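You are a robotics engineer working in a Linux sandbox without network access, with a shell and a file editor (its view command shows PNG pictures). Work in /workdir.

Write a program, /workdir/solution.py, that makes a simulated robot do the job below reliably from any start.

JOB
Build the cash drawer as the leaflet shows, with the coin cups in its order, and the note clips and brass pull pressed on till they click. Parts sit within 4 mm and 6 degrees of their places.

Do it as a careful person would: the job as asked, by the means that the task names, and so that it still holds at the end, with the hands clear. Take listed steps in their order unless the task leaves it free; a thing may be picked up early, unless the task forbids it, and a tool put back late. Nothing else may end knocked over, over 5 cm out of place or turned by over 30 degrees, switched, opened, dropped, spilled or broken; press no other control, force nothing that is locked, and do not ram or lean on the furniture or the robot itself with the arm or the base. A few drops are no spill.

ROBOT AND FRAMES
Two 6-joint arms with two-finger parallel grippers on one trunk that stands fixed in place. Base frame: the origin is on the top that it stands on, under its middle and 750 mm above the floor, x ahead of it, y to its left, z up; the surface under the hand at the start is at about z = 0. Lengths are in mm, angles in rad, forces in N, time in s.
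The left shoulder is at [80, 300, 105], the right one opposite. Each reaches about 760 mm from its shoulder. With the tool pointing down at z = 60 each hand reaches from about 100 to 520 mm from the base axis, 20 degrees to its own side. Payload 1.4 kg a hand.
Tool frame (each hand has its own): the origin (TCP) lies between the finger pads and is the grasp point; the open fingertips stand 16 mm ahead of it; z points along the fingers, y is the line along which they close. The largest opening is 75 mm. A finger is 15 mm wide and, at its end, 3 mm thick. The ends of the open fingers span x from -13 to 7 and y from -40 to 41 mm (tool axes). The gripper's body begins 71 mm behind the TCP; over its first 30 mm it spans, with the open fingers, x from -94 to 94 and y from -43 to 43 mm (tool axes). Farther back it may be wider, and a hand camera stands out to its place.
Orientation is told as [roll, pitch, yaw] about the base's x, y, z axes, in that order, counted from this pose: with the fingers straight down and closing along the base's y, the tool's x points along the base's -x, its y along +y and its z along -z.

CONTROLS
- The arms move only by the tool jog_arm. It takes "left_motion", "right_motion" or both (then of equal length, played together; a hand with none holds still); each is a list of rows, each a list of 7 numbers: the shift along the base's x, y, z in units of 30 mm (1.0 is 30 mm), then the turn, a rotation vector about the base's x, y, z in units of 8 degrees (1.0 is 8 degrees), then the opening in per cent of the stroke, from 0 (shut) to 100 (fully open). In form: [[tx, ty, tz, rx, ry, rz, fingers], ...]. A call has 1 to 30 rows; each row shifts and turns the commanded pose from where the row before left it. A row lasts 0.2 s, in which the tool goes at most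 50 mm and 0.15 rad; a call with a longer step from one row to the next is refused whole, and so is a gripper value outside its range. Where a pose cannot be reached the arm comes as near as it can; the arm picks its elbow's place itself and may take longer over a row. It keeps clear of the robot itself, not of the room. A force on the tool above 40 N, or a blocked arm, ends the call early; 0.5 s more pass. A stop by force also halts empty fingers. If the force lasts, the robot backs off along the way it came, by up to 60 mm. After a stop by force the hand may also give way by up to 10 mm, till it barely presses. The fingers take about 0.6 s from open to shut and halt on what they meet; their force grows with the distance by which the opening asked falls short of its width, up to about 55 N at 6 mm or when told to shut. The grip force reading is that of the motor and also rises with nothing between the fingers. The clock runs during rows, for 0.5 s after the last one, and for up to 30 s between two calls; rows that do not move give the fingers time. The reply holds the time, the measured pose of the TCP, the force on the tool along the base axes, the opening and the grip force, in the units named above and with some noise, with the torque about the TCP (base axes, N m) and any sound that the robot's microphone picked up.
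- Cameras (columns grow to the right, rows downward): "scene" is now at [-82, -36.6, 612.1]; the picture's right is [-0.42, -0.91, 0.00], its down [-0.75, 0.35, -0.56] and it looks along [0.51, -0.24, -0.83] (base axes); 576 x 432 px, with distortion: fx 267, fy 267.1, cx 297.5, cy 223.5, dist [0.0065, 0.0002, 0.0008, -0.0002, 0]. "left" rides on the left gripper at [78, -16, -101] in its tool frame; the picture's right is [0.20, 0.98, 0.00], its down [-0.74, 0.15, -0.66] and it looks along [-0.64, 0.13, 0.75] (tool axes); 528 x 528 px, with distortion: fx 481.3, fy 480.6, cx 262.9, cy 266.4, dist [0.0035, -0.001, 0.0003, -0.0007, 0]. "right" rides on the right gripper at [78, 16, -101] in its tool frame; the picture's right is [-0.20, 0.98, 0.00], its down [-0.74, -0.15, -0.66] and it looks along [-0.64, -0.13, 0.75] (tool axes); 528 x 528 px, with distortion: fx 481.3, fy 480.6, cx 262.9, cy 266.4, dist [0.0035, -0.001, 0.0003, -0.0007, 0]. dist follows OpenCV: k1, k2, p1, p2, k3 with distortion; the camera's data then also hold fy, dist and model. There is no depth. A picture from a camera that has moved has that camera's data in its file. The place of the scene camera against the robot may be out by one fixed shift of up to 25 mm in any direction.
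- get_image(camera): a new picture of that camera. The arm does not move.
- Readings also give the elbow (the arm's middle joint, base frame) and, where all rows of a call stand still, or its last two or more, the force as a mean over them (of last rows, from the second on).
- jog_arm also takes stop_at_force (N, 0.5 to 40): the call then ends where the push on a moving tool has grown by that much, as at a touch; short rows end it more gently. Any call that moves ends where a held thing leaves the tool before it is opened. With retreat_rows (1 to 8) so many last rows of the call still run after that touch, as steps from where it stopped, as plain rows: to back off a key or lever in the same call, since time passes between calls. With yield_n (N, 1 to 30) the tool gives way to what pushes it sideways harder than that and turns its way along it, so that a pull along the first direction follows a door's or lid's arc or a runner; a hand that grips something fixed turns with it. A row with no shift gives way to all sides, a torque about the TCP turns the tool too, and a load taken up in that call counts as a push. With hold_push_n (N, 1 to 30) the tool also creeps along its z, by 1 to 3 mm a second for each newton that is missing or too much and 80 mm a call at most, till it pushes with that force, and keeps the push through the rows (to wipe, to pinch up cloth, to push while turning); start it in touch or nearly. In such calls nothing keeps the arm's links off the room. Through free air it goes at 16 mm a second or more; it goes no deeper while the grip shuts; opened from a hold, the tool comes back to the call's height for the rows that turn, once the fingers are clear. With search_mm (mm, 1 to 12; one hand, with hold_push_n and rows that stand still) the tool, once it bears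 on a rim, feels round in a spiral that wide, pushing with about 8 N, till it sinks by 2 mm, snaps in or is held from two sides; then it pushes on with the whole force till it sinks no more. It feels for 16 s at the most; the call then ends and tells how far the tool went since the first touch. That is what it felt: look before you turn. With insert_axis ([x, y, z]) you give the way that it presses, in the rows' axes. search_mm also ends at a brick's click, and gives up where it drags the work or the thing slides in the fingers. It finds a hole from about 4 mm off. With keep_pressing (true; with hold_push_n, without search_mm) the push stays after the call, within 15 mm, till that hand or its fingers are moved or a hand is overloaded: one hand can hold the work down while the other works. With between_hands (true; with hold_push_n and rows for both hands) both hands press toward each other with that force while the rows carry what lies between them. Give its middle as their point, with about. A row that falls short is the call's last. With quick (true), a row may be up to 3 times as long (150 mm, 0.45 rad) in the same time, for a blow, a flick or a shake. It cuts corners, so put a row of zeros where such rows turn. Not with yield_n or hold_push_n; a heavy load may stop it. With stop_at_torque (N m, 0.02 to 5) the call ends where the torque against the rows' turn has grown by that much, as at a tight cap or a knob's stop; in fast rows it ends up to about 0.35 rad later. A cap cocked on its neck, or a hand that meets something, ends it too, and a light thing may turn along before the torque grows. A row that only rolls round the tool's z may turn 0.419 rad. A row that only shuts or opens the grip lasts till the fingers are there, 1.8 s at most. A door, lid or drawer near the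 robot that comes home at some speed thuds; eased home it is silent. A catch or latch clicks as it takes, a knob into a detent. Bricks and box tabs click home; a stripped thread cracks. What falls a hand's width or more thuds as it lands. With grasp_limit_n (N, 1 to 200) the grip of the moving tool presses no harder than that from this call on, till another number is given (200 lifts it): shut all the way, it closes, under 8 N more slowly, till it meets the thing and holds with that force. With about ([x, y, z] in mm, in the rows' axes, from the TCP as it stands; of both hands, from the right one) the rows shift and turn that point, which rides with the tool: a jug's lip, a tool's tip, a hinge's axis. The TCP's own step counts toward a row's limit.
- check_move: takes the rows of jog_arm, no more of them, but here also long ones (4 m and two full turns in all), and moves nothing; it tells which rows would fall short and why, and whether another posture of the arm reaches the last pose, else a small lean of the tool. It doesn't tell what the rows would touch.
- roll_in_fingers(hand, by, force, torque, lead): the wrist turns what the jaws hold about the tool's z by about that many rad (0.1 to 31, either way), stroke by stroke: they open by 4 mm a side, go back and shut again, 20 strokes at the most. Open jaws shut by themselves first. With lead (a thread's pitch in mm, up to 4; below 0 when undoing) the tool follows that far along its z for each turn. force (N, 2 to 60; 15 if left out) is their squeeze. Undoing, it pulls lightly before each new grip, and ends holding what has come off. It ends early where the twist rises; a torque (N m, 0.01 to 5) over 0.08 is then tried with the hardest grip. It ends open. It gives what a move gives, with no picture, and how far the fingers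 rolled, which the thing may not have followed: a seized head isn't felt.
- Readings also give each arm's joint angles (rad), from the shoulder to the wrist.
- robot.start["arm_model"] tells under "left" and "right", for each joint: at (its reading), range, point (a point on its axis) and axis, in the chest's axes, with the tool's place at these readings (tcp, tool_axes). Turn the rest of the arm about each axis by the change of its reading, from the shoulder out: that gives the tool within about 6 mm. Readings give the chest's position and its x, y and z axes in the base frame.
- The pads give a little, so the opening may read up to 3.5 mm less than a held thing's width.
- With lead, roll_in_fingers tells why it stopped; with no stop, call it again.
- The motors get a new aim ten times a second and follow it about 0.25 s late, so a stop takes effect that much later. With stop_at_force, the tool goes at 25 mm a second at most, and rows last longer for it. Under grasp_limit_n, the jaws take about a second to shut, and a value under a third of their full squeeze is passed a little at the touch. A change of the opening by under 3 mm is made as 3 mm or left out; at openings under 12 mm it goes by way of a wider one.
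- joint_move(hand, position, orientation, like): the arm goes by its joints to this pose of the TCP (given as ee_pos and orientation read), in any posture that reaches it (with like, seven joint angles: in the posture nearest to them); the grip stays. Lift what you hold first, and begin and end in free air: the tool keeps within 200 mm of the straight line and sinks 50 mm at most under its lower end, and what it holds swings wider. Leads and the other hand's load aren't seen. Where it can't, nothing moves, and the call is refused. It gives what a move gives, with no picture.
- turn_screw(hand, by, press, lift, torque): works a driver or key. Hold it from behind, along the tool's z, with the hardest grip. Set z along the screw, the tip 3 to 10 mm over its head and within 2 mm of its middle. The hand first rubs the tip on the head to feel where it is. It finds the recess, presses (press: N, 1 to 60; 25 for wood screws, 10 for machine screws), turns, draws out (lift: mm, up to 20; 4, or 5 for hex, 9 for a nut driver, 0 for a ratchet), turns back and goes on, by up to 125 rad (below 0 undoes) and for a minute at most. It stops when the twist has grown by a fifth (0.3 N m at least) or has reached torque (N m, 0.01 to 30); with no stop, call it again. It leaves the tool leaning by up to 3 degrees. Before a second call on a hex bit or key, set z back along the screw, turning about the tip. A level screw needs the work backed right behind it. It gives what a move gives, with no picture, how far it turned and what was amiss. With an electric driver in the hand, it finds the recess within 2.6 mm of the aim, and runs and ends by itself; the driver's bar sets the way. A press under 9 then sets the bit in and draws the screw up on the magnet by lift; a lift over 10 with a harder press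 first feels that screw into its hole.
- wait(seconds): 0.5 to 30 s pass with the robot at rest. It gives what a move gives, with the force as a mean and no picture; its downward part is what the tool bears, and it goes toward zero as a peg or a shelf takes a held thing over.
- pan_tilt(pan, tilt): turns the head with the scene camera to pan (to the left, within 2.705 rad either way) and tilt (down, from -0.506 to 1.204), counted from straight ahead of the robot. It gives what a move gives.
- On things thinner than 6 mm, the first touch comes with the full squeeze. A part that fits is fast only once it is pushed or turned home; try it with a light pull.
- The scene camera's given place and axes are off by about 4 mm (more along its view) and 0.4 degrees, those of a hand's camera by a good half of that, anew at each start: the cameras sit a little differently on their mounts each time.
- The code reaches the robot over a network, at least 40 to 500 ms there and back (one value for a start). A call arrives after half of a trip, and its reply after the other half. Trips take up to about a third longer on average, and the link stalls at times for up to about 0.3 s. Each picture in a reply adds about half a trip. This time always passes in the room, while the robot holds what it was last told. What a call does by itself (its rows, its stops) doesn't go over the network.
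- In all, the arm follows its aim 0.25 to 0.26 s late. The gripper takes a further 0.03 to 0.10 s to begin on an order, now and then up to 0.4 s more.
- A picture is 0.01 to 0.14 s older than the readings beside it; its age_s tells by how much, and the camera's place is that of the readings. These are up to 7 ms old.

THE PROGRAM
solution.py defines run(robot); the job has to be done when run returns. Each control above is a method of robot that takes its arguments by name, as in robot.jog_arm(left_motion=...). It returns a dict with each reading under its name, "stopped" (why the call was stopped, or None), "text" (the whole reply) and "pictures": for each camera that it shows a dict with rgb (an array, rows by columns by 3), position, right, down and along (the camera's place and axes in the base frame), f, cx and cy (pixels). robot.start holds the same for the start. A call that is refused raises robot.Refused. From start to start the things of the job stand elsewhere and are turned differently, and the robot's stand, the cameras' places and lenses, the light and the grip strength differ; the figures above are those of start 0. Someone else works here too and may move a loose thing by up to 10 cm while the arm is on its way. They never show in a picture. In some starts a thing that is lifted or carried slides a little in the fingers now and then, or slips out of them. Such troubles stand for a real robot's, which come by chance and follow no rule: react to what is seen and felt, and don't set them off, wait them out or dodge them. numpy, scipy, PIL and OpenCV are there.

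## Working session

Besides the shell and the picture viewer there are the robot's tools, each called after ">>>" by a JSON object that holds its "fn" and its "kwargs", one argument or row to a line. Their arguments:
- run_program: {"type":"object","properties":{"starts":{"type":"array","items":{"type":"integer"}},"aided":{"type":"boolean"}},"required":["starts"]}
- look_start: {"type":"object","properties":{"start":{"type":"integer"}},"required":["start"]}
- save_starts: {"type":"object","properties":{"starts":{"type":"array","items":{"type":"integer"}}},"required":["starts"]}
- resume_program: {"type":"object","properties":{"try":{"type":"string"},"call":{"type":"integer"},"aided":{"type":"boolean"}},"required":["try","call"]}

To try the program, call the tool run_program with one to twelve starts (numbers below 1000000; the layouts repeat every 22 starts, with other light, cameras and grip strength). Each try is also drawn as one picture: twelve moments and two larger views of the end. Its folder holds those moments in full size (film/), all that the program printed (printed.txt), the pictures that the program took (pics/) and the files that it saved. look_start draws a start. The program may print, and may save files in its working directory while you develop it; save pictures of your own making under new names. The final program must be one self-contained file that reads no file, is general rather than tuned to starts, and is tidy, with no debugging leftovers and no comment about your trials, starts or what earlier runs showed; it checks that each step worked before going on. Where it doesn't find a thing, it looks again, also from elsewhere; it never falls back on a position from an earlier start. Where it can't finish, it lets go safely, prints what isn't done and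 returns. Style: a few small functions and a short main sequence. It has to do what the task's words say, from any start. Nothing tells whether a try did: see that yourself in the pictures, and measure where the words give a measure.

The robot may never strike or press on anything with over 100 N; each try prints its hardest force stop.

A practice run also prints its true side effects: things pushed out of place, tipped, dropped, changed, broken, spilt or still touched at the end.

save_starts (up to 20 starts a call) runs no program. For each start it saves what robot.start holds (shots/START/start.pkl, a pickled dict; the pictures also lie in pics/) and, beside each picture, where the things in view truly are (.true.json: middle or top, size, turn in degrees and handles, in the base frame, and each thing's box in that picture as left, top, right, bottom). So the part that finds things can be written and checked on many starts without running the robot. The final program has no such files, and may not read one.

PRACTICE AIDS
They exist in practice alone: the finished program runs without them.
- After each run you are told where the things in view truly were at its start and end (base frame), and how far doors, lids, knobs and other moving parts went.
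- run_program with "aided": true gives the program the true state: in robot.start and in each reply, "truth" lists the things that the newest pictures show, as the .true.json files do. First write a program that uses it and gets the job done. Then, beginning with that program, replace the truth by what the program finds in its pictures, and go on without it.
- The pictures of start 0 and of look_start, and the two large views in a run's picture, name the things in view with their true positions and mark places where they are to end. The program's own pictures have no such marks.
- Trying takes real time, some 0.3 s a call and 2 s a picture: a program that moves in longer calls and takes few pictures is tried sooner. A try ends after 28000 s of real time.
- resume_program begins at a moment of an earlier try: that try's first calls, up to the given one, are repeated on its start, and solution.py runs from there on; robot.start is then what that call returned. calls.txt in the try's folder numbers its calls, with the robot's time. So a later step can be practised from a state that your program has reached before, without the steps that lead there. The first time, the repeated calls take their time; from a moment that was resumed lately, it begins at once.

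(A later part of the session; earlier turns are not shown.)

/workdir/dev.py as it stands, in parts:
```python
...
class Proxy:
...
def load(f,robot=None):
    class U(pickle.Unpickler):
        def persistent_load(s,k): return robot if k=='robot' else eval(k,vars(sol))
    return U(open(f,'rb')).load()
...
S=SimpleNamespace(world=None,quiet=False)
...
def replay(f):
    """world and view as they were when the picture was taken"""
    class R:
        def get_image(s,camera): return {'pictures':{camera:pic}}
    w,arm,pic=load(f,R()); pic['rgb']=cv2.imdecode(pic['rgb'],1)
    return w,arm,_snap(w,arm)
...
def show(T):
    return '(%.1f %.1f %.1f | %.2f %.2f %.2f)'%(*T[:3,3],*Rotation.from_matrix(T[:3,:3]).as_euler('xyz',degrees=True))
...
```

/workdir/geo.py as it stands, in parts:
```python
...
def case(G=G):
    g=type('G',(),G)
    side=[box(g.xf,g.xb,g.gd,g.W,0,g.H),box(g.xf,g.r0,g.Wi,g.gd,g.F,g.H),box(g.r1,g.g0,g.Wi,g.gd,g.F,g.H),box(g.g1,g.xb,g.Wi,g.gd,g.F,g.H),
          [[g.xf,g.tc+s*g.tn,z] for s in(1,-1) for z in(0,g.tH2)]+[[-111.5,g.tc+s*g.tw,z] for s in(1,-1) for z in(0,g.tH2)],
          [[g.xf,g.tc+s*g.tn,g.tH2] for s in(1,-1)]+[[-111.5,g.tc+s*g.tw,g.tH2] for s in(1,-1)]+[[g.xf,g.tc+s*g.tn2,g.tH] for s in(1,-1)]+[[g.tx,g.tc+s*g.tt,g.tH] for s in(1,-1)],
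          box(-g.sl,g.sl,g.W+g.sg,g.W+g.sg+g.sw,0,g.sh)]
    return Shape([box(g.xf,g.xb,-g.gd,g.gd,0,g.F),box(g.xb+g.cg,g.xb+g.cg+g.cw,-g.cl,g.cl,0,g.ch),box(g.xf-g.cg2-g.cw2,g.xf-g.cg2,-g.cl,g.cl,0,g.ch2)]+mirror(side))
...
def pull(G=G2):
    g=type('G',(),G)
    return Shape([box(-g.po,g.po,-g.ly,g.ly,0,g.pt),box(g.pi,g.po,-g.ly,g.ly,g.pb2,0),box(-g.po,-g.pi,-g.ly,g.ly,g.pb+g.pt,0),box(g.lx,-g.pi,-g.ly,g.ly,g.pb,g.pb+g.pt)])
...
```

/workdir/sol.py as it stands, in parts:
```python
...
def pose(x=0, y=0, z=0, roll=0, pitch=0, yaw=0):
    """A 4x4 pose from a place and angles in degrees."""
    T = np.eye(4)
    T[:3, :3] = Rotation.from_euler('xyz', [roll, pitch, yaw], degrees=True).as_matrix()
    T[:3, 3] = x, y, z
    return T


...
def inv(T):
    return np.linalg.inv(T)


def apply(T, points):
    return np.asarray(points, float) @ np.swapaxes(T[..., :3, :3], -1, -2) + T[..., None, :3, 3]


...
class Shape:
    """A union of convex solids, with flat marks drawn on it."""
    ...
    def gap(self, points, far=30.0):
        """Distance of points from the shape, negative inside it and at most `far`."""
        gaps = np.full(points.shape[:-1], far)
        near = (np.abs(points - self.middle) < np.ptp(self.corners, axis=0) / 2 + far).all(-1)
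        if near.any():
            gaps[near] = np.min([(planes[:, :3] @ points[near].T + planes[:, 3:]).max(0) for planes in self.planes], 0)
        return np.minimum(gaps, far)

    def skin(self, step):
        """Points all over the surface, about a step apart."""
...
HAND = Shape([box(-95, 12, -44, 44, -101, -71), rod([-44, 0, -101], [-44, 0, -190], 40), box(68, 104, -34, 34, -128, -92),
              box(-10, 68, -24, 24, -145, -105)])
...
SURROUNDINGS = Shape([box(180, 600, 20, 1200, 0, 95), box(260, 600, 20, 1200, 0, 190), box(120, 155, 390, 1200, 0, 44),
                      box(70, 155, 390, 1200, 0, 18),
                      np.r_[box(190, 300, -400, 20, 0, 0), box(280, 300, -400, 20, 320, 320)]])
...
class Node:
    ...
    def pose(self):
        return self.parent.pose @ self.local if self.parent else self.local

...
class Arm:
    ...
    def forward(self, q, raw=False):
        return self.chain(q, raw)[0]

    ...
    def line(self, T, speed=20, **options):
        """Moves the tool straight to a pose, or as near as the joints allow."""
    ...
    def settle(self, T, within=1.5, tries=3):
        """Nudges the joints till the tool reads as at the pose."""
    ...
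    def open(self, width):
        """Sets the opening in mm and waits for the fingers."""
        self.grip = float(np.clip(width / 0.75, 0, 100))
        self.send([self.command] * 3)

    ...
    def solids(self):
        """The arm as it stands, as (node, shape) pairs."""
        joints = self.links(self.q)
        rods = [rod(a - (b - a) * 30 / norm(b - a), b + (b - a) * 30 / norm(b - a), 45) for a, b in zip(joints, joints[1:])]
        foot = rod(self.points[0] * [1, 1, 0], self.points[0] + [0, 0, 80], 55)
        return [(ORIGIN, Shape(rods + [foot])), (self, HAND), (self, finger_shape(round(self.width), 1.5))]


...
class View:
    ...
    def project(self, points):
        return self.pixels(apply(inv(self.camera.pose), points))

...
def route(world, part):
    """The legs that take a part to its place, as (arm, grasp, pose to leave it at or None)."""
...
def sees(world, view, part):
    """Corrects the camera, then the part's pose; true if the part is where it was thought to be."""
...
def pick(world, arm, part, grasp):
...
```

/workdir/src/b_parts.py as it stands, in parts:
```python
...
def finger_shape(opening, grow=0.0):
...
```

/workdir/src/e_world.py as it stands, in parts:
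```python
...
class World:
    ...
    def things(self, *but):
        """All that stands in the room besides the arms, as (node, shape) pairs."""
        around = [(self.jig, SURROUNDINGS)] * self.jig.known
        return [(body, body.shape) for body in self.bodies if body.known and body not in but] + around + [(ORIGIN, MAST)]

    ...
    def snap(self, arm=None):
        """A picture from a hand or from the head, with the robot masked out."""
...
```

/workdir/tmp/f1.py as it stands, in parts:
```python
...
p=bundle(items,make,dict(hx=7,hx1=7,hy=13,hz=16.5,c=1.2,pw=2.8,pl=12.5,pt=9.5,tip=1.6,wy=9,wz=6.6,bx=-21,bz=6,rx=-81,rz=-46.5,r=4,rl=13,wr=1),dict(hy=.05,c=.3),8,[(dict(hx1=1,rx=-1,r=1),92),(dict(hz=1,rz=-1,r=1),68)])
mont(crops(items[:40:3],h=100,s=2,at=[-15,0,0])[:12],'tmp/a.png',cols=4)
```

```bash
cd /workdir && cat dev.py x4.py x6.py x7.py fake.py sub.py lg.sh build.py
```

```text
"""development wrapper: logging, checkpoints, truth"""
import os
os.environ.setdefault('OPENBLAS_NUM_THREADS','1')
import sys,pickle,time,io,copy,numpy as np,cv2
import sol
from sol import *
np.set_printoptions(precision=2,suppress=True,linewidth=200)
REG={id(v):k for k,v in vars(sol).items() if k.isupper() and isinstance(v,(SimpleNamespace,Shape))}
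REG.update({id(g):'%s.grasps[%d]'%(k,i) for k,v in vars(sol).items() if k.isupper() and hasattr(v,'grasps') for i,g in enumerate(v.grasps)})
REG.update({id(v.shape):k+'.shape' for k,v in vars(sol).items() if k.isupper() and hasattr(v,'grasps')})
class Proxy:
    def __init__(s,robot,n=0): s._r=robot; s.start=robot.start; s.Refused=robot.Refused; s.n=n; s.truth=robot.start.get('truth'); s.t=0; s.pic=None
    def __getattr__(s,k):
        f=getattr(s._r,k)
        def g(**kw):
            r=f(**kw); s.n+=1
            if isinstance(r,dict):
                if r.get('truth'): s.truth=r['truth']
                s.t=r.get('time_s',s.t)
                if k=='get_image': s.pic=r['pictures'][kw['camera']]; s.picn=s.n; s.cam=kw['camera']
                elif k=='jog_arm':
                    extra=[l for l in r['text'].split('\n') if l and not l.startswith(('left_','right_','left j','right j','chest','head','time_s'))]
                    if extra: print('   [%d] %s'%(s.n,' / '.join(extra)[:300]))
            return r
        return g
class P(pickle.Pickler):
    def persistent_id(s,o):
        if isinstance(o,Proxy): return 'robot'
        return REG.get(id(o))
def dump(o,f):
    with open(f,'wb') as h: P(h).dump(o)
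def load(f,robot=None):
    class U(pickle.Unpickler):
        def persistent_load(s,k): return robot if k=='robot' else eval(k,vars(sol))
    return U(open(f,'rb')).load()
def overlay(view,bodies=None,scale=1):
    im=cv2.resize(view.rgb,None,fx=scale,fy=scale,interpolation=cv2.INTER_CUBIC)
    m=cv2.resize(view.open,None,fx=scale,fy=scale,interpolation=cv2.INTER_NEAREST)==0; im[m]=im[m]//2+[40,0,0]
    bodies=bodies or [n for n,_ in view.scene if isinstance(n,Body)]
    if bodies:
        o=view.outline(bodies,piece=8)
        for uv,t,w,b in zip(o.pixels,o.along,o.weight,o.body):
            p,q=[tuple(np.round(((uv+k*t*.55+.5)*scale-.5)*16).astype(int)) for k in(-1,1)]
            cv2.line(im,p,q,(0,255,0) if bodies[b].sure else (255,0,255),1,cv2.LINE_AA,4)
    return im if view.size[0]!=view.size[1] else im[::-1,::-1]
S=SimpleNamespace(world=None,quiet=False)
_fit,_snap=sol.fit,World.snap
def snap(self,arm=None):
    v=_snap(self,arm); r=self.robot
    if isinstance(r,Proxy):
        pic=dict(r.pic); pic['rgb']=cv2.imencode('.png',pic['rgb'])[1]; v.n=r.n
        dump((self,arm,pic),'v%04d.pkl'%r.n)
    return v
def fit(view,bodies,*a,**k):
    t=time.time(); before=view.camera.pose; loc={b:b.local for b in bodies}; out=_fit(view,bodies,*a,**k)
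    d=to_twist(inv(before)@view.camera.pose); n=getattr(view,'n',0)
    def moved(b):
        e=to_twist(inv(loc[b])@b.local); return '' if norm(e[:3])<.5 and norm(e[3:])<.01 else ' d%.1f/%.1f'%(norm(e[:3]),np.degrees(norm(e[3:])))
    if not S.quiet: print('  fit %d cam %.1fmm %.2fdeg %.1fs '%(n,norm(d[:3]),np.degrees(norm(d[3:])),time.time()-t)+', '.join('%s %.2f/%d%s'%(b.name[:7],s,w,moved(b)) for b,(s,w) in out.items() if w>1))
    if n: cv2.imwrite('o%04d.jpg'%n,overlay(view)[...,::-1],[1,92])
    return out
sol.fit=fit; World.snap=snap
def replay(f):
    """world and view as they were when the picture was taken"""
    class R:
        def get_image(s,camera): return {'pictures':{camera:pic}}
    w,arm,pic=load(f,R()); pic['rgb']=cv2.imdecode(pic['rgb'],1)
    return w,arm,_snap(w,arm)
def checkpoint(w,tag,extra=None):
    dump((w,extra),'ck%04d.pkl'%w.robot.n); print('CHECKPOINT',tag,w.robot.n,'t=%.0f'%w.robot.t)
def resume(robot,run,n):
    w,e=load('/workdir/runs/%s/ck%04d.pkl'%(run,n),Proxy(robot,n)); S.world=w
    return w,e
def show(T):
    return '(%.1f %.1f %.1f | %.2f %.2f %.2f)'%(*T[:3,3],*Rotation.from_matrix(T[:3,:3]).as_euler('xyz',degrees=True))
def calib(a):
    x=a.kalman.x; print(' ',a.side,'b',x[a.shift],'d',np.degrees(x[a.offset]),'k',x[a.scale]*100,'mount',x[a.camera.slots]*[1,1,1,57,57,57])
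def truth_pose(t):
    T=pose(*t['centre'],yaw=t['yaw']+90); n=t['name']
    if 'cup' in n: return T@pose(z=-27)
    if 'clip' in n: return T@pose(39,0,17.5)
    if 'pull' in n: return T@pose(6.2,0,7)
    if 'divider' in n: return T@pose(yaw=-90)
    return T
def seed(w,things):
    """aided start: rough places from the truth"""
    by=lambda k:[t for t in things if k in t['name']]
    d=min(by('divider'),key=lambda t:t['centre'][0])['centre']; cx,cy=d[0]+69,d[1]+345
    w.jig.lay(pose(cx,cy),[.01,.01,.01,0,0,0]); w.case.lay(pose(cx,cy),[.1,.1,.01,0,0,.02],w.jig); w.rack.lay(pose(cx+21,cy-345),[3,3,.01,0,0,.5]); w.holder.lay(pose(cx+127,cy+315),[3,3,.01,0,0,.5])
    for b,t in zip([w.back,w.rail,*w.dividers,w.front],by('back')+by('rail')+by('divider')+by('front')):
        b.lay(truth_pose(t),[.7,2,.1,.1,1,.3],w.rack)
    for b in w.bodies: b.sure=b.known
    for b,t in list(zip(w.cups,by('cup')))+list(zip(w.clips,by('clip')))+list(zip([w.pull],by('pull'))):
        b.lay(truth_pose(t),[4,4,.3,.3,.3,4])

LOG=[]
_follow=Arm.follow
def follow(a,way,speed=40,force=np.zeros(3),still=1,free=False):
    q0=a.q
    try: out=_follow(a,way,speed,force,still,free)
    except Trouble: print('FOLLOW FAILED from',q0,'to',way[-1],'at',a.q,'cmd',a.command,show(a.pose)); raise
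    with open('lag.pkl','ab') as h: pickle.dump(dict(side=a.side,q0=q0,q=a.q,cmd=a.command,goal=way[-1],sense=a.sense,speed=speed,force=force,w=a.load.kind.weight if a.load else 0,fr=a.lags.copy(),free=free,F=a.force,caller=[sys._getframe(k).f_code.co_name for k in (1,2)]),h)
    return out
Arm.follow=follow
def wrap(name,before=None,after=None):
    f=getattr(sol,name)
    def g(*a,**k):
        if before: before(*a,**k)
        out=f(*a,**k)
        if after: after(out,*a,**k)
        return out
    setattr(sol,name,g); globals()[name]=g
def off(w,p): return show(inv(w.case.pose@p.goal)@p.pose)
wrap('route',None,lambda legs,w,p:print('route',p.name,[(a.side,show(g.pose),None if T is None else show(T)) for a,g,T in legs]))
wrap('look_at_load',None,lambda o,w,a:print('   in hand',show(a.load.local),'off',off(w,a.load) if a.load.goal is not None else ''))
wrap('hold',lambda a,p,g:print(' hold [%d] width'%a.robot.n,a.width,show(inv(p.pose@g.pose)@a.pose)))
wrap('fit_in',None,lambda out,w,a:print(' fit_in ->',out,'[%d]'%a.robot.n))
wrap('blocked_height',None,lambda o,w,a:print('   blocked at %.1f'%o,off(w,a.load)))
wrap('release',lambda a:print(' release [%d]'%a.robot.n,'F',a.force))
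_line=Arm.line
def line(a,T,speed=20,**k):
    out=_line(a,T,speed,**k); c=sys._getframe(1).f_code.co_name
    if c in('peck','fit_in') and S.world:
        w=S.world; p=a.load; print('  [%d] aim %.1f %.1f %.0f'%(a.robot.n,*(inv(w.case.pose@p.goal)@T@p.local)[:3,3]),off(w,p),'F %.0f %.0f %.0f'%tuple(a.force))
    return out
Arm.line=line

_press=sol.press
def press(a):
    f=Arm.follow
    def g(a,way,**k):
        out=f(a,way,**k); print('   press [%d]'%a.robot.n,k.get('force'),off(S.world,a.load) if a.load else '','F',a.force); return out
    Arm.follow=g
    try: return _press(a)
    finally: Arm.follow=f
sol.press=press

_travel=World.travel
def travel(w,a,goal,**k):
    try: return _travel(w,a,goal,**k)
    except Trouble:
        print('TRAVEL FAILED',a.side,a.q,show(a.pose),'->',goal,show(a.forward(goal)),'room',w.room(a,np.array([a.q,goal]))); dump((w,a,goal),'travel.pkl'); raise
World.travel=travel
from dev import *
import traceback,json
def cups(w,truth):
    for c,y in zip(w.cups,(113.5,70.5,21.5,-21.5,-70.5,-113.5)): c.goal=pose(-74.5,y,8)
def go(w,todo):
    S.world=w
    for p in todo:
        if p.fitted or p.parent is w.case: continue
        print('=====',p.name); carry_home(w,p); print('  fitted',p.fitted,off(w,p)); p.sure=True; checkpoint(w,p.name)
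def run(robot):
    try:
        if os.path.exists('/workdir/from.txt'):
            r,n=open('/workdir/from.txt').read().split(); w,_=resume(robot,r,int(n))
            if r<'016':
                w.rack.base=w.rack.base@pose(3.9,.5); w.rack.doubt(spread([.5,.5,0,0,0,.1]))
                for b in w.bodies:
                    if b.parent is w.rack: b.base=pose(-3.9,-.5)@b.base
        else:
            robot=Proxy(robot); w=World(robot); seed(w,robot.truth); L,R=w.arms; cups(w,robot.truth)
            for a in w.arms: calibrate(w,a); calib(a)
            checkpoint(w,'calibrated')
        go(w,[w.back,w.rail,*w.dividers,w.front,*w.cups,*w.clips,w.pull])
    except Trouble as e: print('TROUBLE',e)
    print('\n'*40)
from x4 import *
def run(robot):
    w,arm,pic=load('/workdir/runs/017_start0/v0411.pkl',Proxy(robot,411)); S.world=w
    for a in w.arms: a.clicks=0
    for c in w.clips: c.base=c.base@pose(z=-.7)
    sees(w,w.snap(arm),w.clips[0])
    try: go(w,[w.pull,w.clips[0]])
    except Trouble as e: print('TROUBLE',e)
    print('\n'*40)
from x4 import *
def run(robot):
    w,_=resume(robot,'019_start0',452); S.world=w; r=w.robot; arm=w.arms[1]; clip=w.clips[0]
    J=robot.jog_arm
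    def jog(**k):
        out=J(**k); keys=[x for x in out if not x.startswith(('left_','right_','chest','head','time_s','text','pictures','truth'))and out[x]]
        if keys: print('   KEYS',{x:out[x] for x in keys})
        if 'lick' in out['text']: print(out['text'])
        r.last=out
        return out
    robot.jog_arm=jog
    def truth():
        for t in r.truth or []:
            if 'clip' in t['name'] and t['centre'][1]<-100: print('   truth',t['centre'],t.get('yaw'),t.get('size'))
    def rel(): return show(inv(w.case.pose@clip.goal)@arm.pose)
    w.snap(arm); truth()
    arm.open(0)
    tilt=-4
    G=lambda z:w.case.pose@clip.goal@pose(0,0,16+z)@pose(pitch=tilt)@TOOL_DOWN@pose(z=-15.5)
    print(show(G(0)),show(arm.pose))
    try:
        arm.line(G(25)); w.orient(w.snap(arm)); arm.line(G(8),4); arm.settle(G(8),1); print(rel())
        arm.line(G(-3),3); print(rel(),arm.force); w.snap(arm)
        q=arm.q
        for f in range(5,40,4):
            arm.follow([arm.q],force=np.array([0,0,-f]),still=2); print(f,rel(),arm.force,r.last['right_moment'])
            v=w.snap(arm); truth()
    except Trouble as e: print(e)
    arm.follow([arm.q]); arm.line(G(30)); w.snap(arm); truth()
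    print(r.last['text'])
"""kinematic stand-in for the robot: no contact, blank pictures"""
from dev import *
import json,dev
class Fake:
    Refused=type('Refused',(Exception,),{})
    def __init__(s,n):
        s.start=pickle.load(open(f'/workdir/shots/{n}/start.pkl','rb'))
        s.start['truth']=json.load(open(f'/workdir/shots/{n}/pics/000_scene.true.json'))['things']
        k=Filter(); s.arms={h:Arm(s,h,k) for h in('left','right')}; s.T={h:a.forward(a.q,True) for h,a in s.arms.items()}; s.t=0; s.pics=0
        s.held={h:0 for h in s.arms}
    def reply(s):
        r=dict(stopped=None,text='',time_s=s.t)
        for h,a in s.arms.items():
            T=a.forward(a.q,True); r[h+'_ee_pos']=T[:3,3]; r[h+'_orientation']=Rotation.from_matrix((T@TOOL_DOWN)[:3,:3]).as_euler('xyz')
            r[h+'_joint angles']=np.insert(a.q,2,0); r[h+'_grip_width']=a.width; r[h+'_wrist_force']=[0,0,0]
        return r
    def jog_arm(s,left_motion=None,right_motion=None,**kw):
        for h,rows in(('left',left_motion),('right',right_motion)):
            if rows is None: continue
            a=s.arms[h]; assert len(rows)<=30
            for row in np.array(rows):
                assert norm(row[:3])*30<=50 and np.radians(norm(row[3:6])*8)<=.15,row
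                s.T[h][:3,3]+=row[:3]*30; s.T[h][:3,:3]=Rotation.from_rotvec(row[3:6]*8,degrees=True).as_matrix()@s.T[h][:3,:3]
                a.command=a.solve(s.T[h],a.command,margin=0,raw=True)[0]; a.q=np.clip(a.q,a.command-a.lags[1],a.command-a.lags[2]); s.floor(h,a); a.width=max(row[6]*.75,s.held[h]); s.t+=.2
        s.t+=.8; return s.reply()
    def floor(s,h,a):
        w=dev.S.world; b=w and [x for x in w.arms if x.side==h][0]
        if b and b.load and sys._getframe(1).f_back and b.load.goal is not None:
            d=inv(w.case.pose@b.load.goal)@a.forward(a.q,True)@b.load.local
            if d[2,3]<0 and norm(d[:2,3])<10: a.q=a.solve(pose(z=-d[2,3])@a.forward(a.q,True),a.q,raw=True)[0]
    def wait(s,seconds): s.t+=seconds; return s.reply()
    def pan_tilt(s,pan,tilt): return s.reply()
    def get_image(s,camera): s.pics+=1; return dict(pictures={camera:s.start['pictures'][camera]})
def blind():
    wrap('pick',lambda w,a,p,g:w.robot._r.held.update({a.side:g.width}))
    World.snap=dev._snap; dev.checkpoint=lambda *a:0
    sol.fit=dev.fit=lambda v,b,*a,**k:{x:(1,50) for x in b}
if __name__=='__main__':
    blind(); os.chdir('tmp'); m=__import__(sys.argv[1]); t=time.time(); f=Fake(int(sys.argv[2])); m.run(f); print('sim',f.t,'pics',f.pics,'cpu',time.time()-t)
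def sub(f,a,b):
    s=open(f).read(); assert s.count(a)>=1,(f,a); open(f,'w').write(s.replace(a,b,1))
def cut(f,a,b,new):
    s=open(f).read(); i=s.index(a); j=s.index(b,i+1) if b else len(s); open(f,'w').write(s[:i]+new+s[j:])
grep -v "^  fit [0-9]* cam 0.[01]mm\|^$\|^ release\|^ fit_in" runs/$1/printed.txt | cut -c1-${2:-140}
import glob,sys
src=''.join(open(f).read() for f in sorted(glob.glob('/workdir/src/*.py')))
open('/workdir/sol.py','w').write(src)
if len(sys.argv)>1: open('/workdir/solution.py','w').write(src)
```

>>> {"fn": "resume_program", "kwargs": {
  "try": "017_start0",
  "call": 411,
  "aided": true
}}

```text
start 0: the program ran to its end; ended at 1034 s after 9 calls; force stops 0; side effects: none; picture: runs/023_start0/film.png
truly, at the start (base frame, mm): notched cross rail middle [346.0, -560.0, 23.0], turned -90.0 degrees; drawer divider middle [270.0, -560.0, 29.0], turned -90.0 degrees; drawer divider middle [308.0, -560.0, 29.0], turned -90.0 degrees; grooved back board middle [388.0, -560.0, 32.0], turned -90.0 degrees; oak drawer front middle [440.0, -560.0, 41.0], turned -90.0 degrees; coin cup middle [95.0, 53.0, 27.0], turned -154.0 degrees; coin cup middle [310.0, 141.0, 27.0], turned -92.0 degrees; coin cup middle [320.0, 43.0, 27.0], turned 139.0 degrees; coin cup middle [194.0, -11.0, 27.0], turned -81.0 degrees; coin cup middle [121.0, -109.0, 27.0], turned -78.0 degrees; coin cup middle [190.0, 93.0, 27.0], turned 108.0 degrees; note clip middle [426.0, 150.0, 34.0], turned -90.0 degrees; note clip middle [426.0, 100.0, 34.0], turned -90.0 degrees; note clip middle [426.0, 50.0, 34.0], turned -90.0 degrees; brass edge pull middle [455.0, -21.0, 9.0], turned 37.0 degrees; yellow plug middle [331.0, 280.0, 7.0],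 turned -90.0 degrees
truly, at the end (base frame, mm): notched cross rail middle [298.0, -214.0, 25.0], turned -90.0 degrees; drawer divider middle [334.0, -169.0, 31.0], turned 0.0 degrees; drawer divider middle [333.0, -260.0, 31.0], turned 0.0 degrees; grooved back board middle [433.0, -215.0, 34.0], turned -90.0 degrees; oak drawer front middle [226.0, -215.0, 42.0], turned -90.0 degrees; coin cup middle [265.0, -103.0, 35.0], turned -91.0 degrees; coin cup middle [264.0, -145.0, 35.0], turned -90.0 degrees; coin cup middle [265.0, -195.0, 35.0], turned -90.0 degrees; coin cup middle [263.0, -236.0, 35.0], turned -90.0 degrees; coin cup middle [264.0, -284.0, 35.0], turned -90.0 degrees; note clip middle [288.0, 79.0, 13.0], turned -148.0 degrees; note clip middle [426.0, 100.0, 34.0], turned -90.0 degrees; note clip middle [426.0, 50.0, 34.0], turned -90.0 degrees; brass edge pull middle [455.0, -21.0, 9.0], turned 37.0 degrees; wire brush middle [610.0, 10.0, 120.0], turned -90.0 degrees; cash drawer case middle [340.0, -215.0, 30.0], turned -90.0 degrees
  fit 412 cam 1.2mm 0.09deg 0.3s jig 0.76/49, case 0.52/15, clip ho 0.68/4, oak fro 0.63/7
  fit 412 cam 0.2mm 0.04deg 0.2s note cl 0.73/56 d3.9/1.3
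===== brass pull
route brass pull [('right', '(0.0 0.0 5.0 | 180.00 24.00 90.00)', '(130.0 40.0 16.3 | 0.00 0.00 180.00)'), ('right', '(0.0 0.0 5.0 | 180.00 0.00 90.00)', None)]
  fit 414 cam 0.4mm 0.28deg 0.3s case 0.79/30, clip ho 0.73/111, back bo 0.54/8
  fit 414 cam 0.1mm 0.02deg 0.2s brass p 0.78/62 d0.7/0.5
TROUBLE the hand does not get to it
```

```bash
cd /workdir && ls runs/023_start0 runs/023_start0/film && tail -12 runs/023_start0/calls.txt | cut -c1-250 && python - <<'E'
import pickle,numpy as np
np.set_printoptions(precision=3,suppress=True,linewidth=200)
f=open('runs/023_start0/lag.pkl','rb')
while 1:
    try: d=pickle.load(f)
    except EOFError: break
    print(d['caller'],d['goal'],d['q']-d['goal'],d['F'])
E
```

```text
runs/023_start0:
calls.txt
film
film.png
lag.pkl
o0412.jpg
o0414.jpg
pics
printed.txt
solution.py
v0412.pkl
v0414.pkl

runs/023_start0/film:
00_1012s.png
01_1012s.png
02_1012s.png
03_1012s.png
04_1012s.png
05_1012s.png
06_1034s.png
07_1034s.png
08_1034s.png
09_1034s.png
10_1034s.png
11_1034s.png
409 1009.9 s jog_arm
410 1012.2 s jog_arm
411 1012.7 s get_image
412 1013.4 s get_image
413 1021.8 s jog_arm
414 1022.3 s get_image
415 1025.2 s jog_arm
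416 1027.3 s jog_arm
417 1029.6 s jog_arm
418 1031.1 s jog_arm
419 1032.5 s jog_arm
420 1033.9 s jog_arm
['travel', 'travel'] [ 0.666  0.464  1.451  0.73   1.604 -0.025] [ 0.005 -0.006  0.004 -0.001  0.007  0.019] [-0.4  0.4  2.1]
['line', 'line'] [ 0.663  0.528  1.454  0.66   1.599 -0.031] [ 0.002 -0.009  0.006 -0.001  0.002 -0.   ] [-6.2 -3.  -0.2]
['line', 'line'] [ 0.663  0.594  1.454  0.595  1.599 -0.031] [ 0.004 -0.039  0.007  0.027  0.005  0.003] [-11.4  -7.4   3.8]
```

View /workdir/runs/023_start0/film.png

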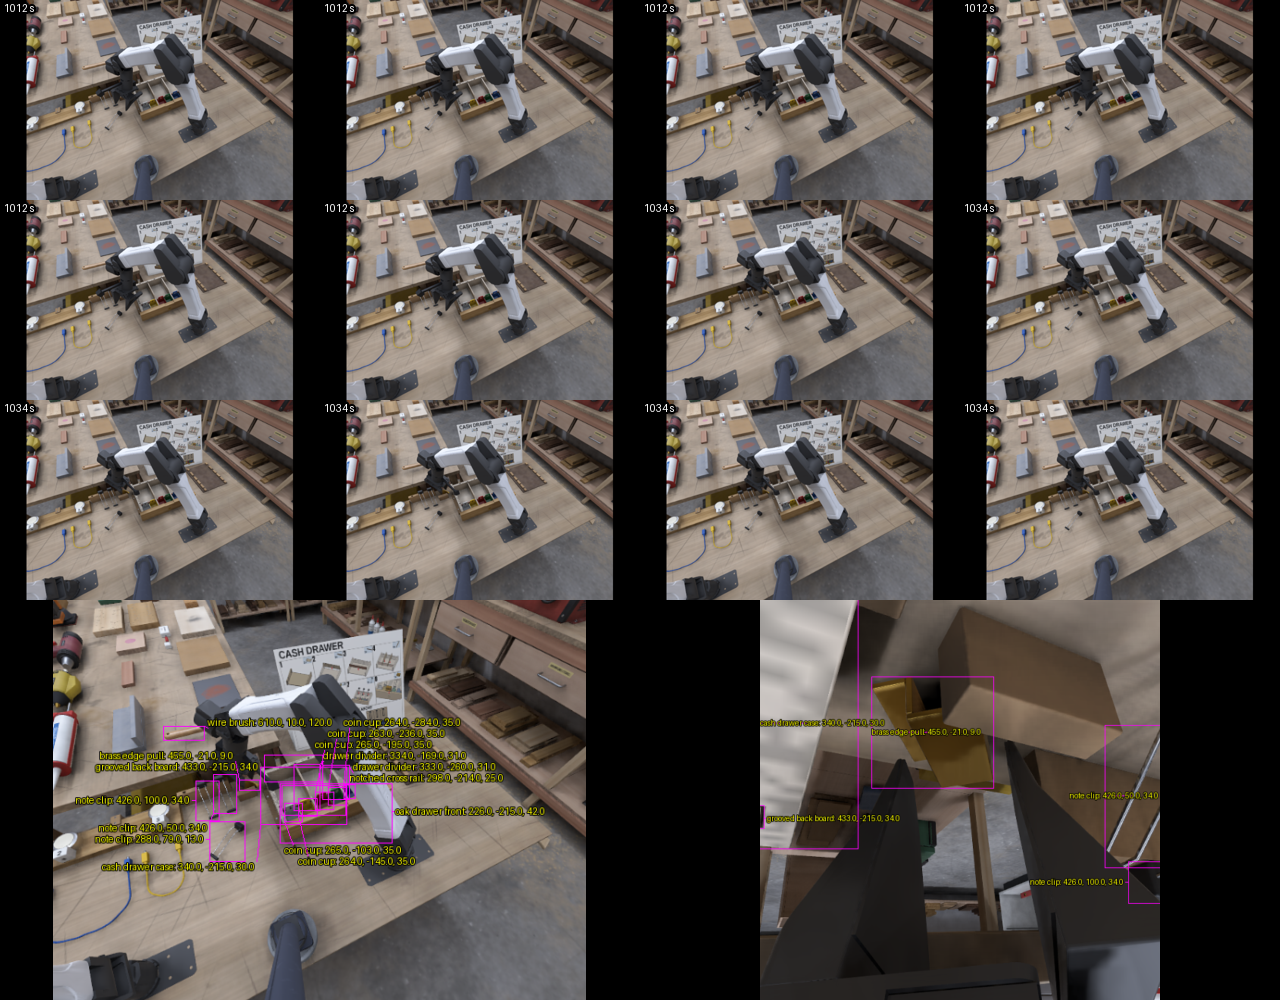

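```bash
cd /workdir && cat why.py; python - <<'E'
from dev import *
w,arm,view=replay('runs/023_start0/v0414.pkl')
sees(w,view,w.pull)
q=np.array([ 0.663,0.594,1.454,0.595,1.599,-0.031])+[ 0.004,-0.039,0.007,0.027,0.005,0.003]
for qq in (q,np.array([ 0.663,0.594,1.454,0.595,1.599,-0.031])):
  T=arm.forward(qq); print(show(T),show(inv(w.pull.pose)@T))
  for nm,pts in (('finger',finger_shape(37).skin(3)),('hand',HAND.skin(6))):
    for node,shape in w.things():
        g=shape.gap(apply(inv(node.pose)@T,pts))
        if g.min()<20: print('  ',nm,getattr(node,'name','?'),round(g.min(),1),pts[g.argmin()],apply(inv(w.case.pose)@T,pts[g.argmin()][None]))
E
```

```text
from dev import *
def why(w,part,T,lift=25):
    for arm in w.arms:
        for g in part.kind.grasps:
            q,m=arm.solve(T@g.pose,margin=.03); q2,m2=arm.solve(pose(z=lift)@T@g.pose,q,margin=.03)
            if max(m,m2)>25: continue
            pts=apply(arm.forward(q),np.vstack([finger_shape(round(min(75,g.width+PLAY_ROOM))).skin(7),HAND.skin(16)]))
            gaps=[(round(float(s.gap(apply(inv(n.pose),pts)).min()),1),getattr(n,'name','?')+('*' if s is SURROUNDINGS else '')) for n,s in w.things(part)]+[(round(float(pts[:,2].min()),1),'table')]
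            print(arm.side,show(g.pose),'miss %.0f %.0f'%(m,m2),q.round(1),sorted(gaps)[:2])
  fit 0 cam 0.4mm 0.28deg 0.4s case 0.79/30, clip ho 0.73/111, back bo 0.54/8
  fit 0 cam 0.1mm 0.02deg 0.2s brass p 0.78/62 d0.7/0.5
(446.6 -18.2 34.6 | -179.83 24.11 -142.48) (1.2 5.8 18.7 | -179.79 24.26 90.07)
   finger case 9.2 [  6.23 -36.19 -40.62] [[109.62 155.11  69.24]]
   finger clip holder 5.1 [ 5.82 21.44 -1.38] [[ 87.42 210.67  33.43]]
   finger back board 14.7 [  6.26 -36.75 -45.23] [[108.44 153.52  73.45]]
   finger note clip 18.8 [-26.83  26.   -15.24] [[103.68 229.1   59.42]]
   finger brass pull 5.7 [  1.29 -18.5   11.41] [[119.27 184.77  23.73]]
   finger jig 11.0 [-75.2  -36.02 -44.4 ] [[167.04 199.83 105.97]]
   hand case 16.0 [104.  34. -92.] [[-20.53 143.27  76.  ]]
(451.7 -15.7 20.8 | 179.97 23.81 -142.52) (0.0 0.1 4.9 | 180.00 23.96 90.02)
   finger case 5.0 [  6.3 -40.  -51. ] [[113.98 152.02  64.84]]
   finger clip holder 3.4 [  6.   25.7 -14.5] [[ 85.63 213.18  31.61]]
   finger back board 12.3 [  6.3  -39.32 -57.79] [[111.4  150.88  71.05]]
   finger note clip 9.3 [-50.88  34.61 -36.29] [[114.39 246.67  74.52]]
   finger brass pull 2.6 [  5.6 -21.1  15.5] [[124.13 183.82   4.3 ]]
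   finger jig 1.8 [-82.4  -36.12 -46.8 ] [[177.13 205.78  96.82]]
   hand case 2.9 [104.   20.4 -92. ] [[ -6.76 134.95  62.94]]
   hand jig 18.2 [-68.25 -44.   -71.  ] [[164.   185.64 113.24]]
```

View /workdir/runs/023_start0/film/11_1034s.png

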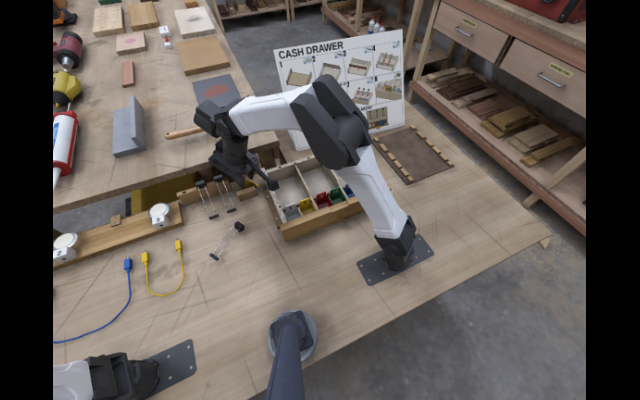

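```bash
cd /workdir && cat > x6.py <<'E'
from x4 import *
def gaps(w,arm):
    T=arm.pose; print(show(T),show(inv(w.pull.pose)@T),arm.force,arm.command-arm.q)
    for nm,pts in (('finger',finger_shape(round(arm.width)).skin(3)),('hand',HAND.skin(6))):
        for node,shape in w.things():
            g=shape.gap(apply(inv(node.pose)@T,pts))
            if g.min()<14: print('     ',nm,getattr(node,'name','?'),round(g.min(),1),pts[g.argmin()])
def run(robot):
    w,arm,pic=load('/workdir/runs/017_start0/v0411.pkl',Proxy(robot,411)); S.world=w
    for a in w.arms: a.clicks=0
    sees(w,w.snap(arm),w.clips[0])
    arm,g,place=route(w,w.pull)[0]
    try: pick(w,arm,w.pull,g)
    except Trouble as e: print('TROUBLE',e)
    sees(w,w.snap(arm),w.pull); gaps(w,arm); w.snap()
    for width,shift in (30,0),(37,12),(37,-12):
        G=w.pull.pose@pose(0,shift)@g.pose
        try:
            arm.line(G@pose(z=-35),10); arm.open(width); arm.settle(G@pose(z=-30)); arm.line(G,5)
        except Trouble as e: print(e)
        print(width,shift); sees(w,w.snap(arm),w.pull); gaps(w,arm)
    arm.line(G@pose(z=-55),10)
    print('\n'*40)
E
```

```text
(no output)
```

>>> {"fn": "resume_program", "kwargs": {
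  "try": "017_start0",
  "call": 411,
  "aided": false
}}

```text
start 0: the program ran to its end; ended at 1073 s after 31 calls; force stops 0; side effects: none; picture: runs/024_start0/film.png
truly, at the start (base frame, mm): notched cross rail middle [346.0, -560.0, 23.0], turned -90.0 degrees; drawer divider middle [270.0, -560.0, 29.0], turned -90.0 degrees; drawer divider middle [308.0, -560.0, 29.0], turned -90.0 degrees; grooved back board middle [388.0, -560.0, 32.0], turned -90.0 degrees; oak drawer front middle [440.0, -560.0, 41.0], turned -90.0 degrees; coin cup middle [95.0, 53.0, 27.0], turned -154.0 degrees; coin cup middle [310.0, 141.0, 27.0], turned -92.0 degrees; coin cup middle [320.0, 43.0, 27.0], turned 139.0 degrees; coin cup middle [194.0, -11.0, 27.0], turned -81.0 degrees; coin cup middle [121.0, -109.0, 27.0], turned -78.0 degrees; coin cup middle [190.0, 93.0, 27.0], turned 108.0 degrees; note clip middle [426.0, 150.0, 34.0], turned -90.0 degrees; note clip middle [426.0, 100.0, 34.0], turned -90.0 degrees; note clip middle [426.0, 50.0, 34.0], turned -90.0 degrees; brass edge pull middle [455.0, -21.0, 9.0], turned 37.0 degrees; yellow plug middle [331.0, 280.0, 7.0], turned -90.0 degrees
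truly, at the end (base frame, mm): notched cross rail middle [298.0, -214.0, 25.0], turned -90.0 degrees; drawer divider middle [334.0, -169.0, 31.0], turned 0.0 degrees; drawer divider middle [333.0, -260.0, 31.0], turned 0.0 degrees; grooved back board middle [433.0, -215.0, 34.0], turned -90.0 degrees; oak drawer front middle [226.0, -215.0, 42.0], turned -90.0 degrees; coin cup middle [265.0, -103.0, 35.0], turned -91.0 degrees; coin cup middle [264.0, -145.0, 35.0], turned -90.0 degrees; coin cup middle [265.0, -195.0, 35.0], turned -90.0 degrees; coin cup middle [263.0, -236.0, 35.0], turned -90.0 degrees; coin cup middle [264.0, -284.0, 35.0], turned -90.0 degrees; note clip middle [288.0, 79.0, 13.0], turned -148.0 degrees; note clip middle [426.0, 100.0, 34.0], turned -90.0 degrees; note clip middle [426.0, 50.0, 34.0], turned -90.0 degrees; brass edge pull middle [455.0, -21.0, 9.0], turned 37.0 degrees; wire brush middle [610.0, 10.0, 120.0], turned -90.0 degrees; cash drawer case middle [340.0, -215.0, 30.0], turned -90.0 degrees
  fit 412 cam 1.2mm 0.09deg 0.3s jig 0.76/49, case 0.52/15, clip ho 0.68/4, oak fro 0.63/7
  fit 412 cam 0.3mm 0.05deg 0.2s note cl 0.72/55 d4.2/1.3
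route brass pull [('right', '(0.0 0.0 5.0 | 180.00 24.00 90.00)', '(130.0 40.0 16.3 | 0.00 0.00 180.00)'), ('right', '(0.0 0.0 5.0 | 180.00 0.00 90.00)', None)]
  fit 414 cam 0.4mm 0.29deg 0.3s case 0.79/30, clip ho 0.74/113, back bo 0.50/8
  fit 414 cam 0.1mm 0.02deg 0.2s brass p 0.77/63 d0.7/0.6
TROUBLE the hand does not get to it
  fit 421 cam 1.8mm 0.11deg 0.3s jig 0.09/3, case 0.67/20, clip ho 0.63/102
  fit 421 cam 0.1mm 0.04deg 0.0s brass p 0.74/70
(445.8 -21.1 35.2 | -180.00 23.35 -142.86) (-0.6 8.2 19.4 | -179.85 23.51 89.56) [-3.3 -2.3 12.6] [-0.01  0.07  0.01 -0.07 -0.02 -0.03]
      finger case 8.0 [  6.2 -34.5 -36. ]
      finger clip holder 4.5 [ 5.82 21.44 -1.38]
      finger back board 12.5 [  6.25 -37.04 -42.92]
      finger brass pull 6.2 [-5.  18.5 15.5]
      finger jig 10.7 [-75.2  -36.02 -44.4 ]
30 0
  fit 429 cam 0.8mm 0.16deg 0.2s jig 0.37/3, case 0.52/19, clip ho 0.63/107
  fit 429 cam 0.1mm 0.01deg 0.0s brass p 0.72/64
(445.7 -19.3 32.7 | 179.92 23.85 -142.37) (1.0 7.4 17.0 | -179.92 24.00 90.05) [-11.6  -8.6   4.4] [-0.    0.06 -0.04 -0.04 -0.   -0.02]
      finger case 9.2 [  6.24 -33.12 -41.77]
      finger clip holder 5.5 [ 5.85 18.23 -3.25]
      finger brass pull 2.4 [  2.73 -15.    12.77]
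      finger jig 10.7 [-77.35 -34.34 -45.12]
37 12
  fit 436 cam 1.8mm 0.15deg 0.3s case 0.67/53, clip ho 0.73/91, back bo 0.50/13
  fit 436 cam 0.0mm 0.01deg 0.1s brass p 0.79/54
(433.4 -32.8 46.2 | 179.96 23.13 -142.23) (-2.2 25.4 30.5 | -179.89 23.28 90.16) [-9.8 -8.8 11. ] [ 0.    0.09 -0.01 -0.1  -0.01 -0.01]
      finger case 5.1 [  4.47 -28.78 -22.02]
      finger clip holder -0.2 [ 5.6 18.5 15.5]
      finger back board 9.8 [  6.13 -30.33 -28.32]
      finger brass pull 11.8 [ 5.6 21.1 15.5]
37 -12
  fit 441 cam 0.3mm 0.03deg 0.3s case 0.71/25, clip ho 0.65/105
  fit 441 cam 0.1mm 0.03deg 0.0s brass p 0.78/77
(454.6 -14.1 46.8 | -179.46 24.29 -142.97) (-0.3 -2.7 31.1 | -179.27 24.44 89.41) [-13.5 -10.3   7.7] [-0.    0.09 -0.02 -0.07 -0.02 -0.01]
      finger brass pull 12.3 [ 5.6 21.1 15.5]
      finger jig 12.7 [-59.71 -35.69 -39.24]
```

```bash
cd /workdir && ls runs | tail -1; sh lg.sh $(ls runs | tail -1) 200; ls runs/$(ls runs | tail -1)
```

```text
024_start0
  fit 412 cam 1.2mm 0.09deg 0.3s jig 0.76/49, case 0.52/15, clip ho 0.68/4, oak fro 0.63/7
  fit 412 cam 0.3mm 0.05deg 0.2s note cl 0.72/55 d4.2/1.3
route brass pull [('right', '(0.0 0.0 5.0 | 180.00 24.00 90.00)', '(130.0 40.0 16.3 | 0.00 0.00 180.00)'), ('right', '(0.0 0.0 5.0 | 180.00 0.00 90.00)', None)]
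  fit 414 cam 0.4mm 0.29deg 0.3s case 0.79/30, clip ho 0.74/113, back bo 0.50/8
TROUBLE the hand does not get to it
  fit 421 cam 1.8mm 0.11deg 0.3s jig 0.09/3, case 0.67/20, clip ho 0.63/102
(445.8 -21.1 35.2 | -180.00 23.35 -142.86) (-0.6 8.2 19.4 | -179.85 23.51 89.56) [-3.3 -2.3 12.6] [-0.01  0.07  0.01 -0.07 -0.02 -0.03]
      finger case 8.0 [  6.2 -34.5 -36. ]
      finger clip holder 4.5 [ 5.82 21.44 -1.38]
      finger back board 12.5 [  6.25 -37.04 -42.92]
      finger brass pull 6.2 [-5.  18.5 15.5]
      finger jig 10.7 [-75.2  -36.02 -44.4 ]
30 0
  fit 429 cam 0.8mm 0.16deg 0.2s jig 0.37/3, case 0.52/19, clip ho 0.63/107
(445.7 -19.3 32.7 | 179.92 23.85 -142.37) (1.0 7.4 17.0 | -179.92 24.00 90.05) [-11.6  -8.6   4.4] [-0.    0.06 -0.04 -0.04 -0.   -0.02]
      finger case 9.2 [  6.24 -33.12 -41.77]
      finger clip holder 5.5 [ 5.85 18.23 -3.25]
      finger brass pull 2.4 [  2.73 -15.    12.77]
      finger jig 10.7 [-77.35 -34.34 -45.12]
37 12
  fit 436 cam 1.8mm 0.15deg 0.3s case 0.67/53, clip ho 0.73/91, back bo 0.50/13
(433.4 -32.8 46.2 | 179.96 23.13 -142.23) (-2.2 25.4 30.5 | -179.89 23.28 90.16) [-9.8 -8.8 11. ] [ 0.    0.09 -0.01 -0.1  -0.01 -0.01]
      finger case 5.1 [  4.47 -28.78 -22.02]
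      finger clip holder -0.2 [ 5.6 18.5 15.5]
      finger back board 9.8 [  6.13 -30.33 -28.32]
      finger brass pull 11.8 [ 5.6 21.1 15.5]
37 -12
  fit 441 cam 0.3mm 0.03deg 0.3s case 0.71/25, clip ho 0.65/105
(454.6 -14.1 46.8 | -179.46 24.29 -142.97) (-0.3 -2.7 31.1 | -179.27 24.44 89.41) [-13.5 -10.3   7.7] [-0.    0.09 -0.02 -0.07 -0.02 -0.01]
      finger brass pull 12.3 [ 5.6 21.1 15.5]
      finger jig 12.7 [-59.71 -35.69 -39.24]
calls.txt
film
film.png
lag.pkl
o0412.jpg
o0414.jpg
o0421.jpg
o0429.jpg
o0436.jpg
o0441.jpg
pics
printed.txt
solution.py
v0412.pkl
v0414.pkl
v0421.pkl
v0422.pkl
v0429.pkl
v0436.pkl
v0441.pkl
```

```bash
cd /workdir && python - <<'E'
from dev import *
S.quiet=True
for n in (421,429,436,441):
    w,arm,view=replay('runs/024_start0/v%04d.pkl'%n); view.n=0; sees(w,view,w.pull)
    f=finger_shape(round(arm.width))
    hull=Shape([np.vstack(f.solids[k:-1:2]) for k in (0,1)]+[f.solids[-1]])
    pts=hull.skin(2); T=arm.pose
    print(n)
    for node,shape in w.things():
        g=shape.gap(apply(inv(node.pose)@T,pts))
        if g.min()<8: print('     ',getattr(node,'name','?'),round(g.min(),1),pts[g.argmin()],apply(inv(w.jig.pose)@T,pts[g.argmin()][None]))
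w,arm,view=replay('runs/024_start0/v0422.pkl')
im=cv2.resize(view.rgb,None,fx=3,fy=3,interpolation=cv2.INTER_CUBIC)
for a,b in SURROUNDINGS.edges:
    P=apply(w.jig.pose,np.linspace(a,b,60)); uv=view.project(P)
    for p in uv: cv2.circle(im,tuple(np.round((p+.5)*3).astype(int)),1,(0,255,0),-1)
cv2.imwrite('tmp/a.png',im[150:950,0:1100,::-1])
E
```

```text
421
      case 7.4 [  5.05 -36.1  -37.27] [[113.14 153.43  67.39]]
      clip holder 3.2 [ 5.78 25.22 -0.35] [[ 87.25 210.74  33.2 ]]
      brass pull 6.2 [-5.  18.5 15.5] [[104.21 215.15  22.93]]
      jig 6.7 [-78.26 -36.03 -38.63] [[173.65 199.34 101.65]]
429
      clip holder 3.4 [ 5.81 22.24 -2.33] [[ 88.13 209.48  32.55]]
      brass pull 2.4 [  0.32 -15.    14.25] [[120.16 187.18  19.56]]
436
      case 3.0 [  6.   -30.83 -20.23] [[102.67 149.54  62.47]]
      clip holder -0.2 [ 5.6 18.5 15.5] [[ 83.81 197.36  29.8 ]]
441
      jig 6.9 [-66.74 -32.03 -30.12] [[173.25 204.68 101.94]]
```

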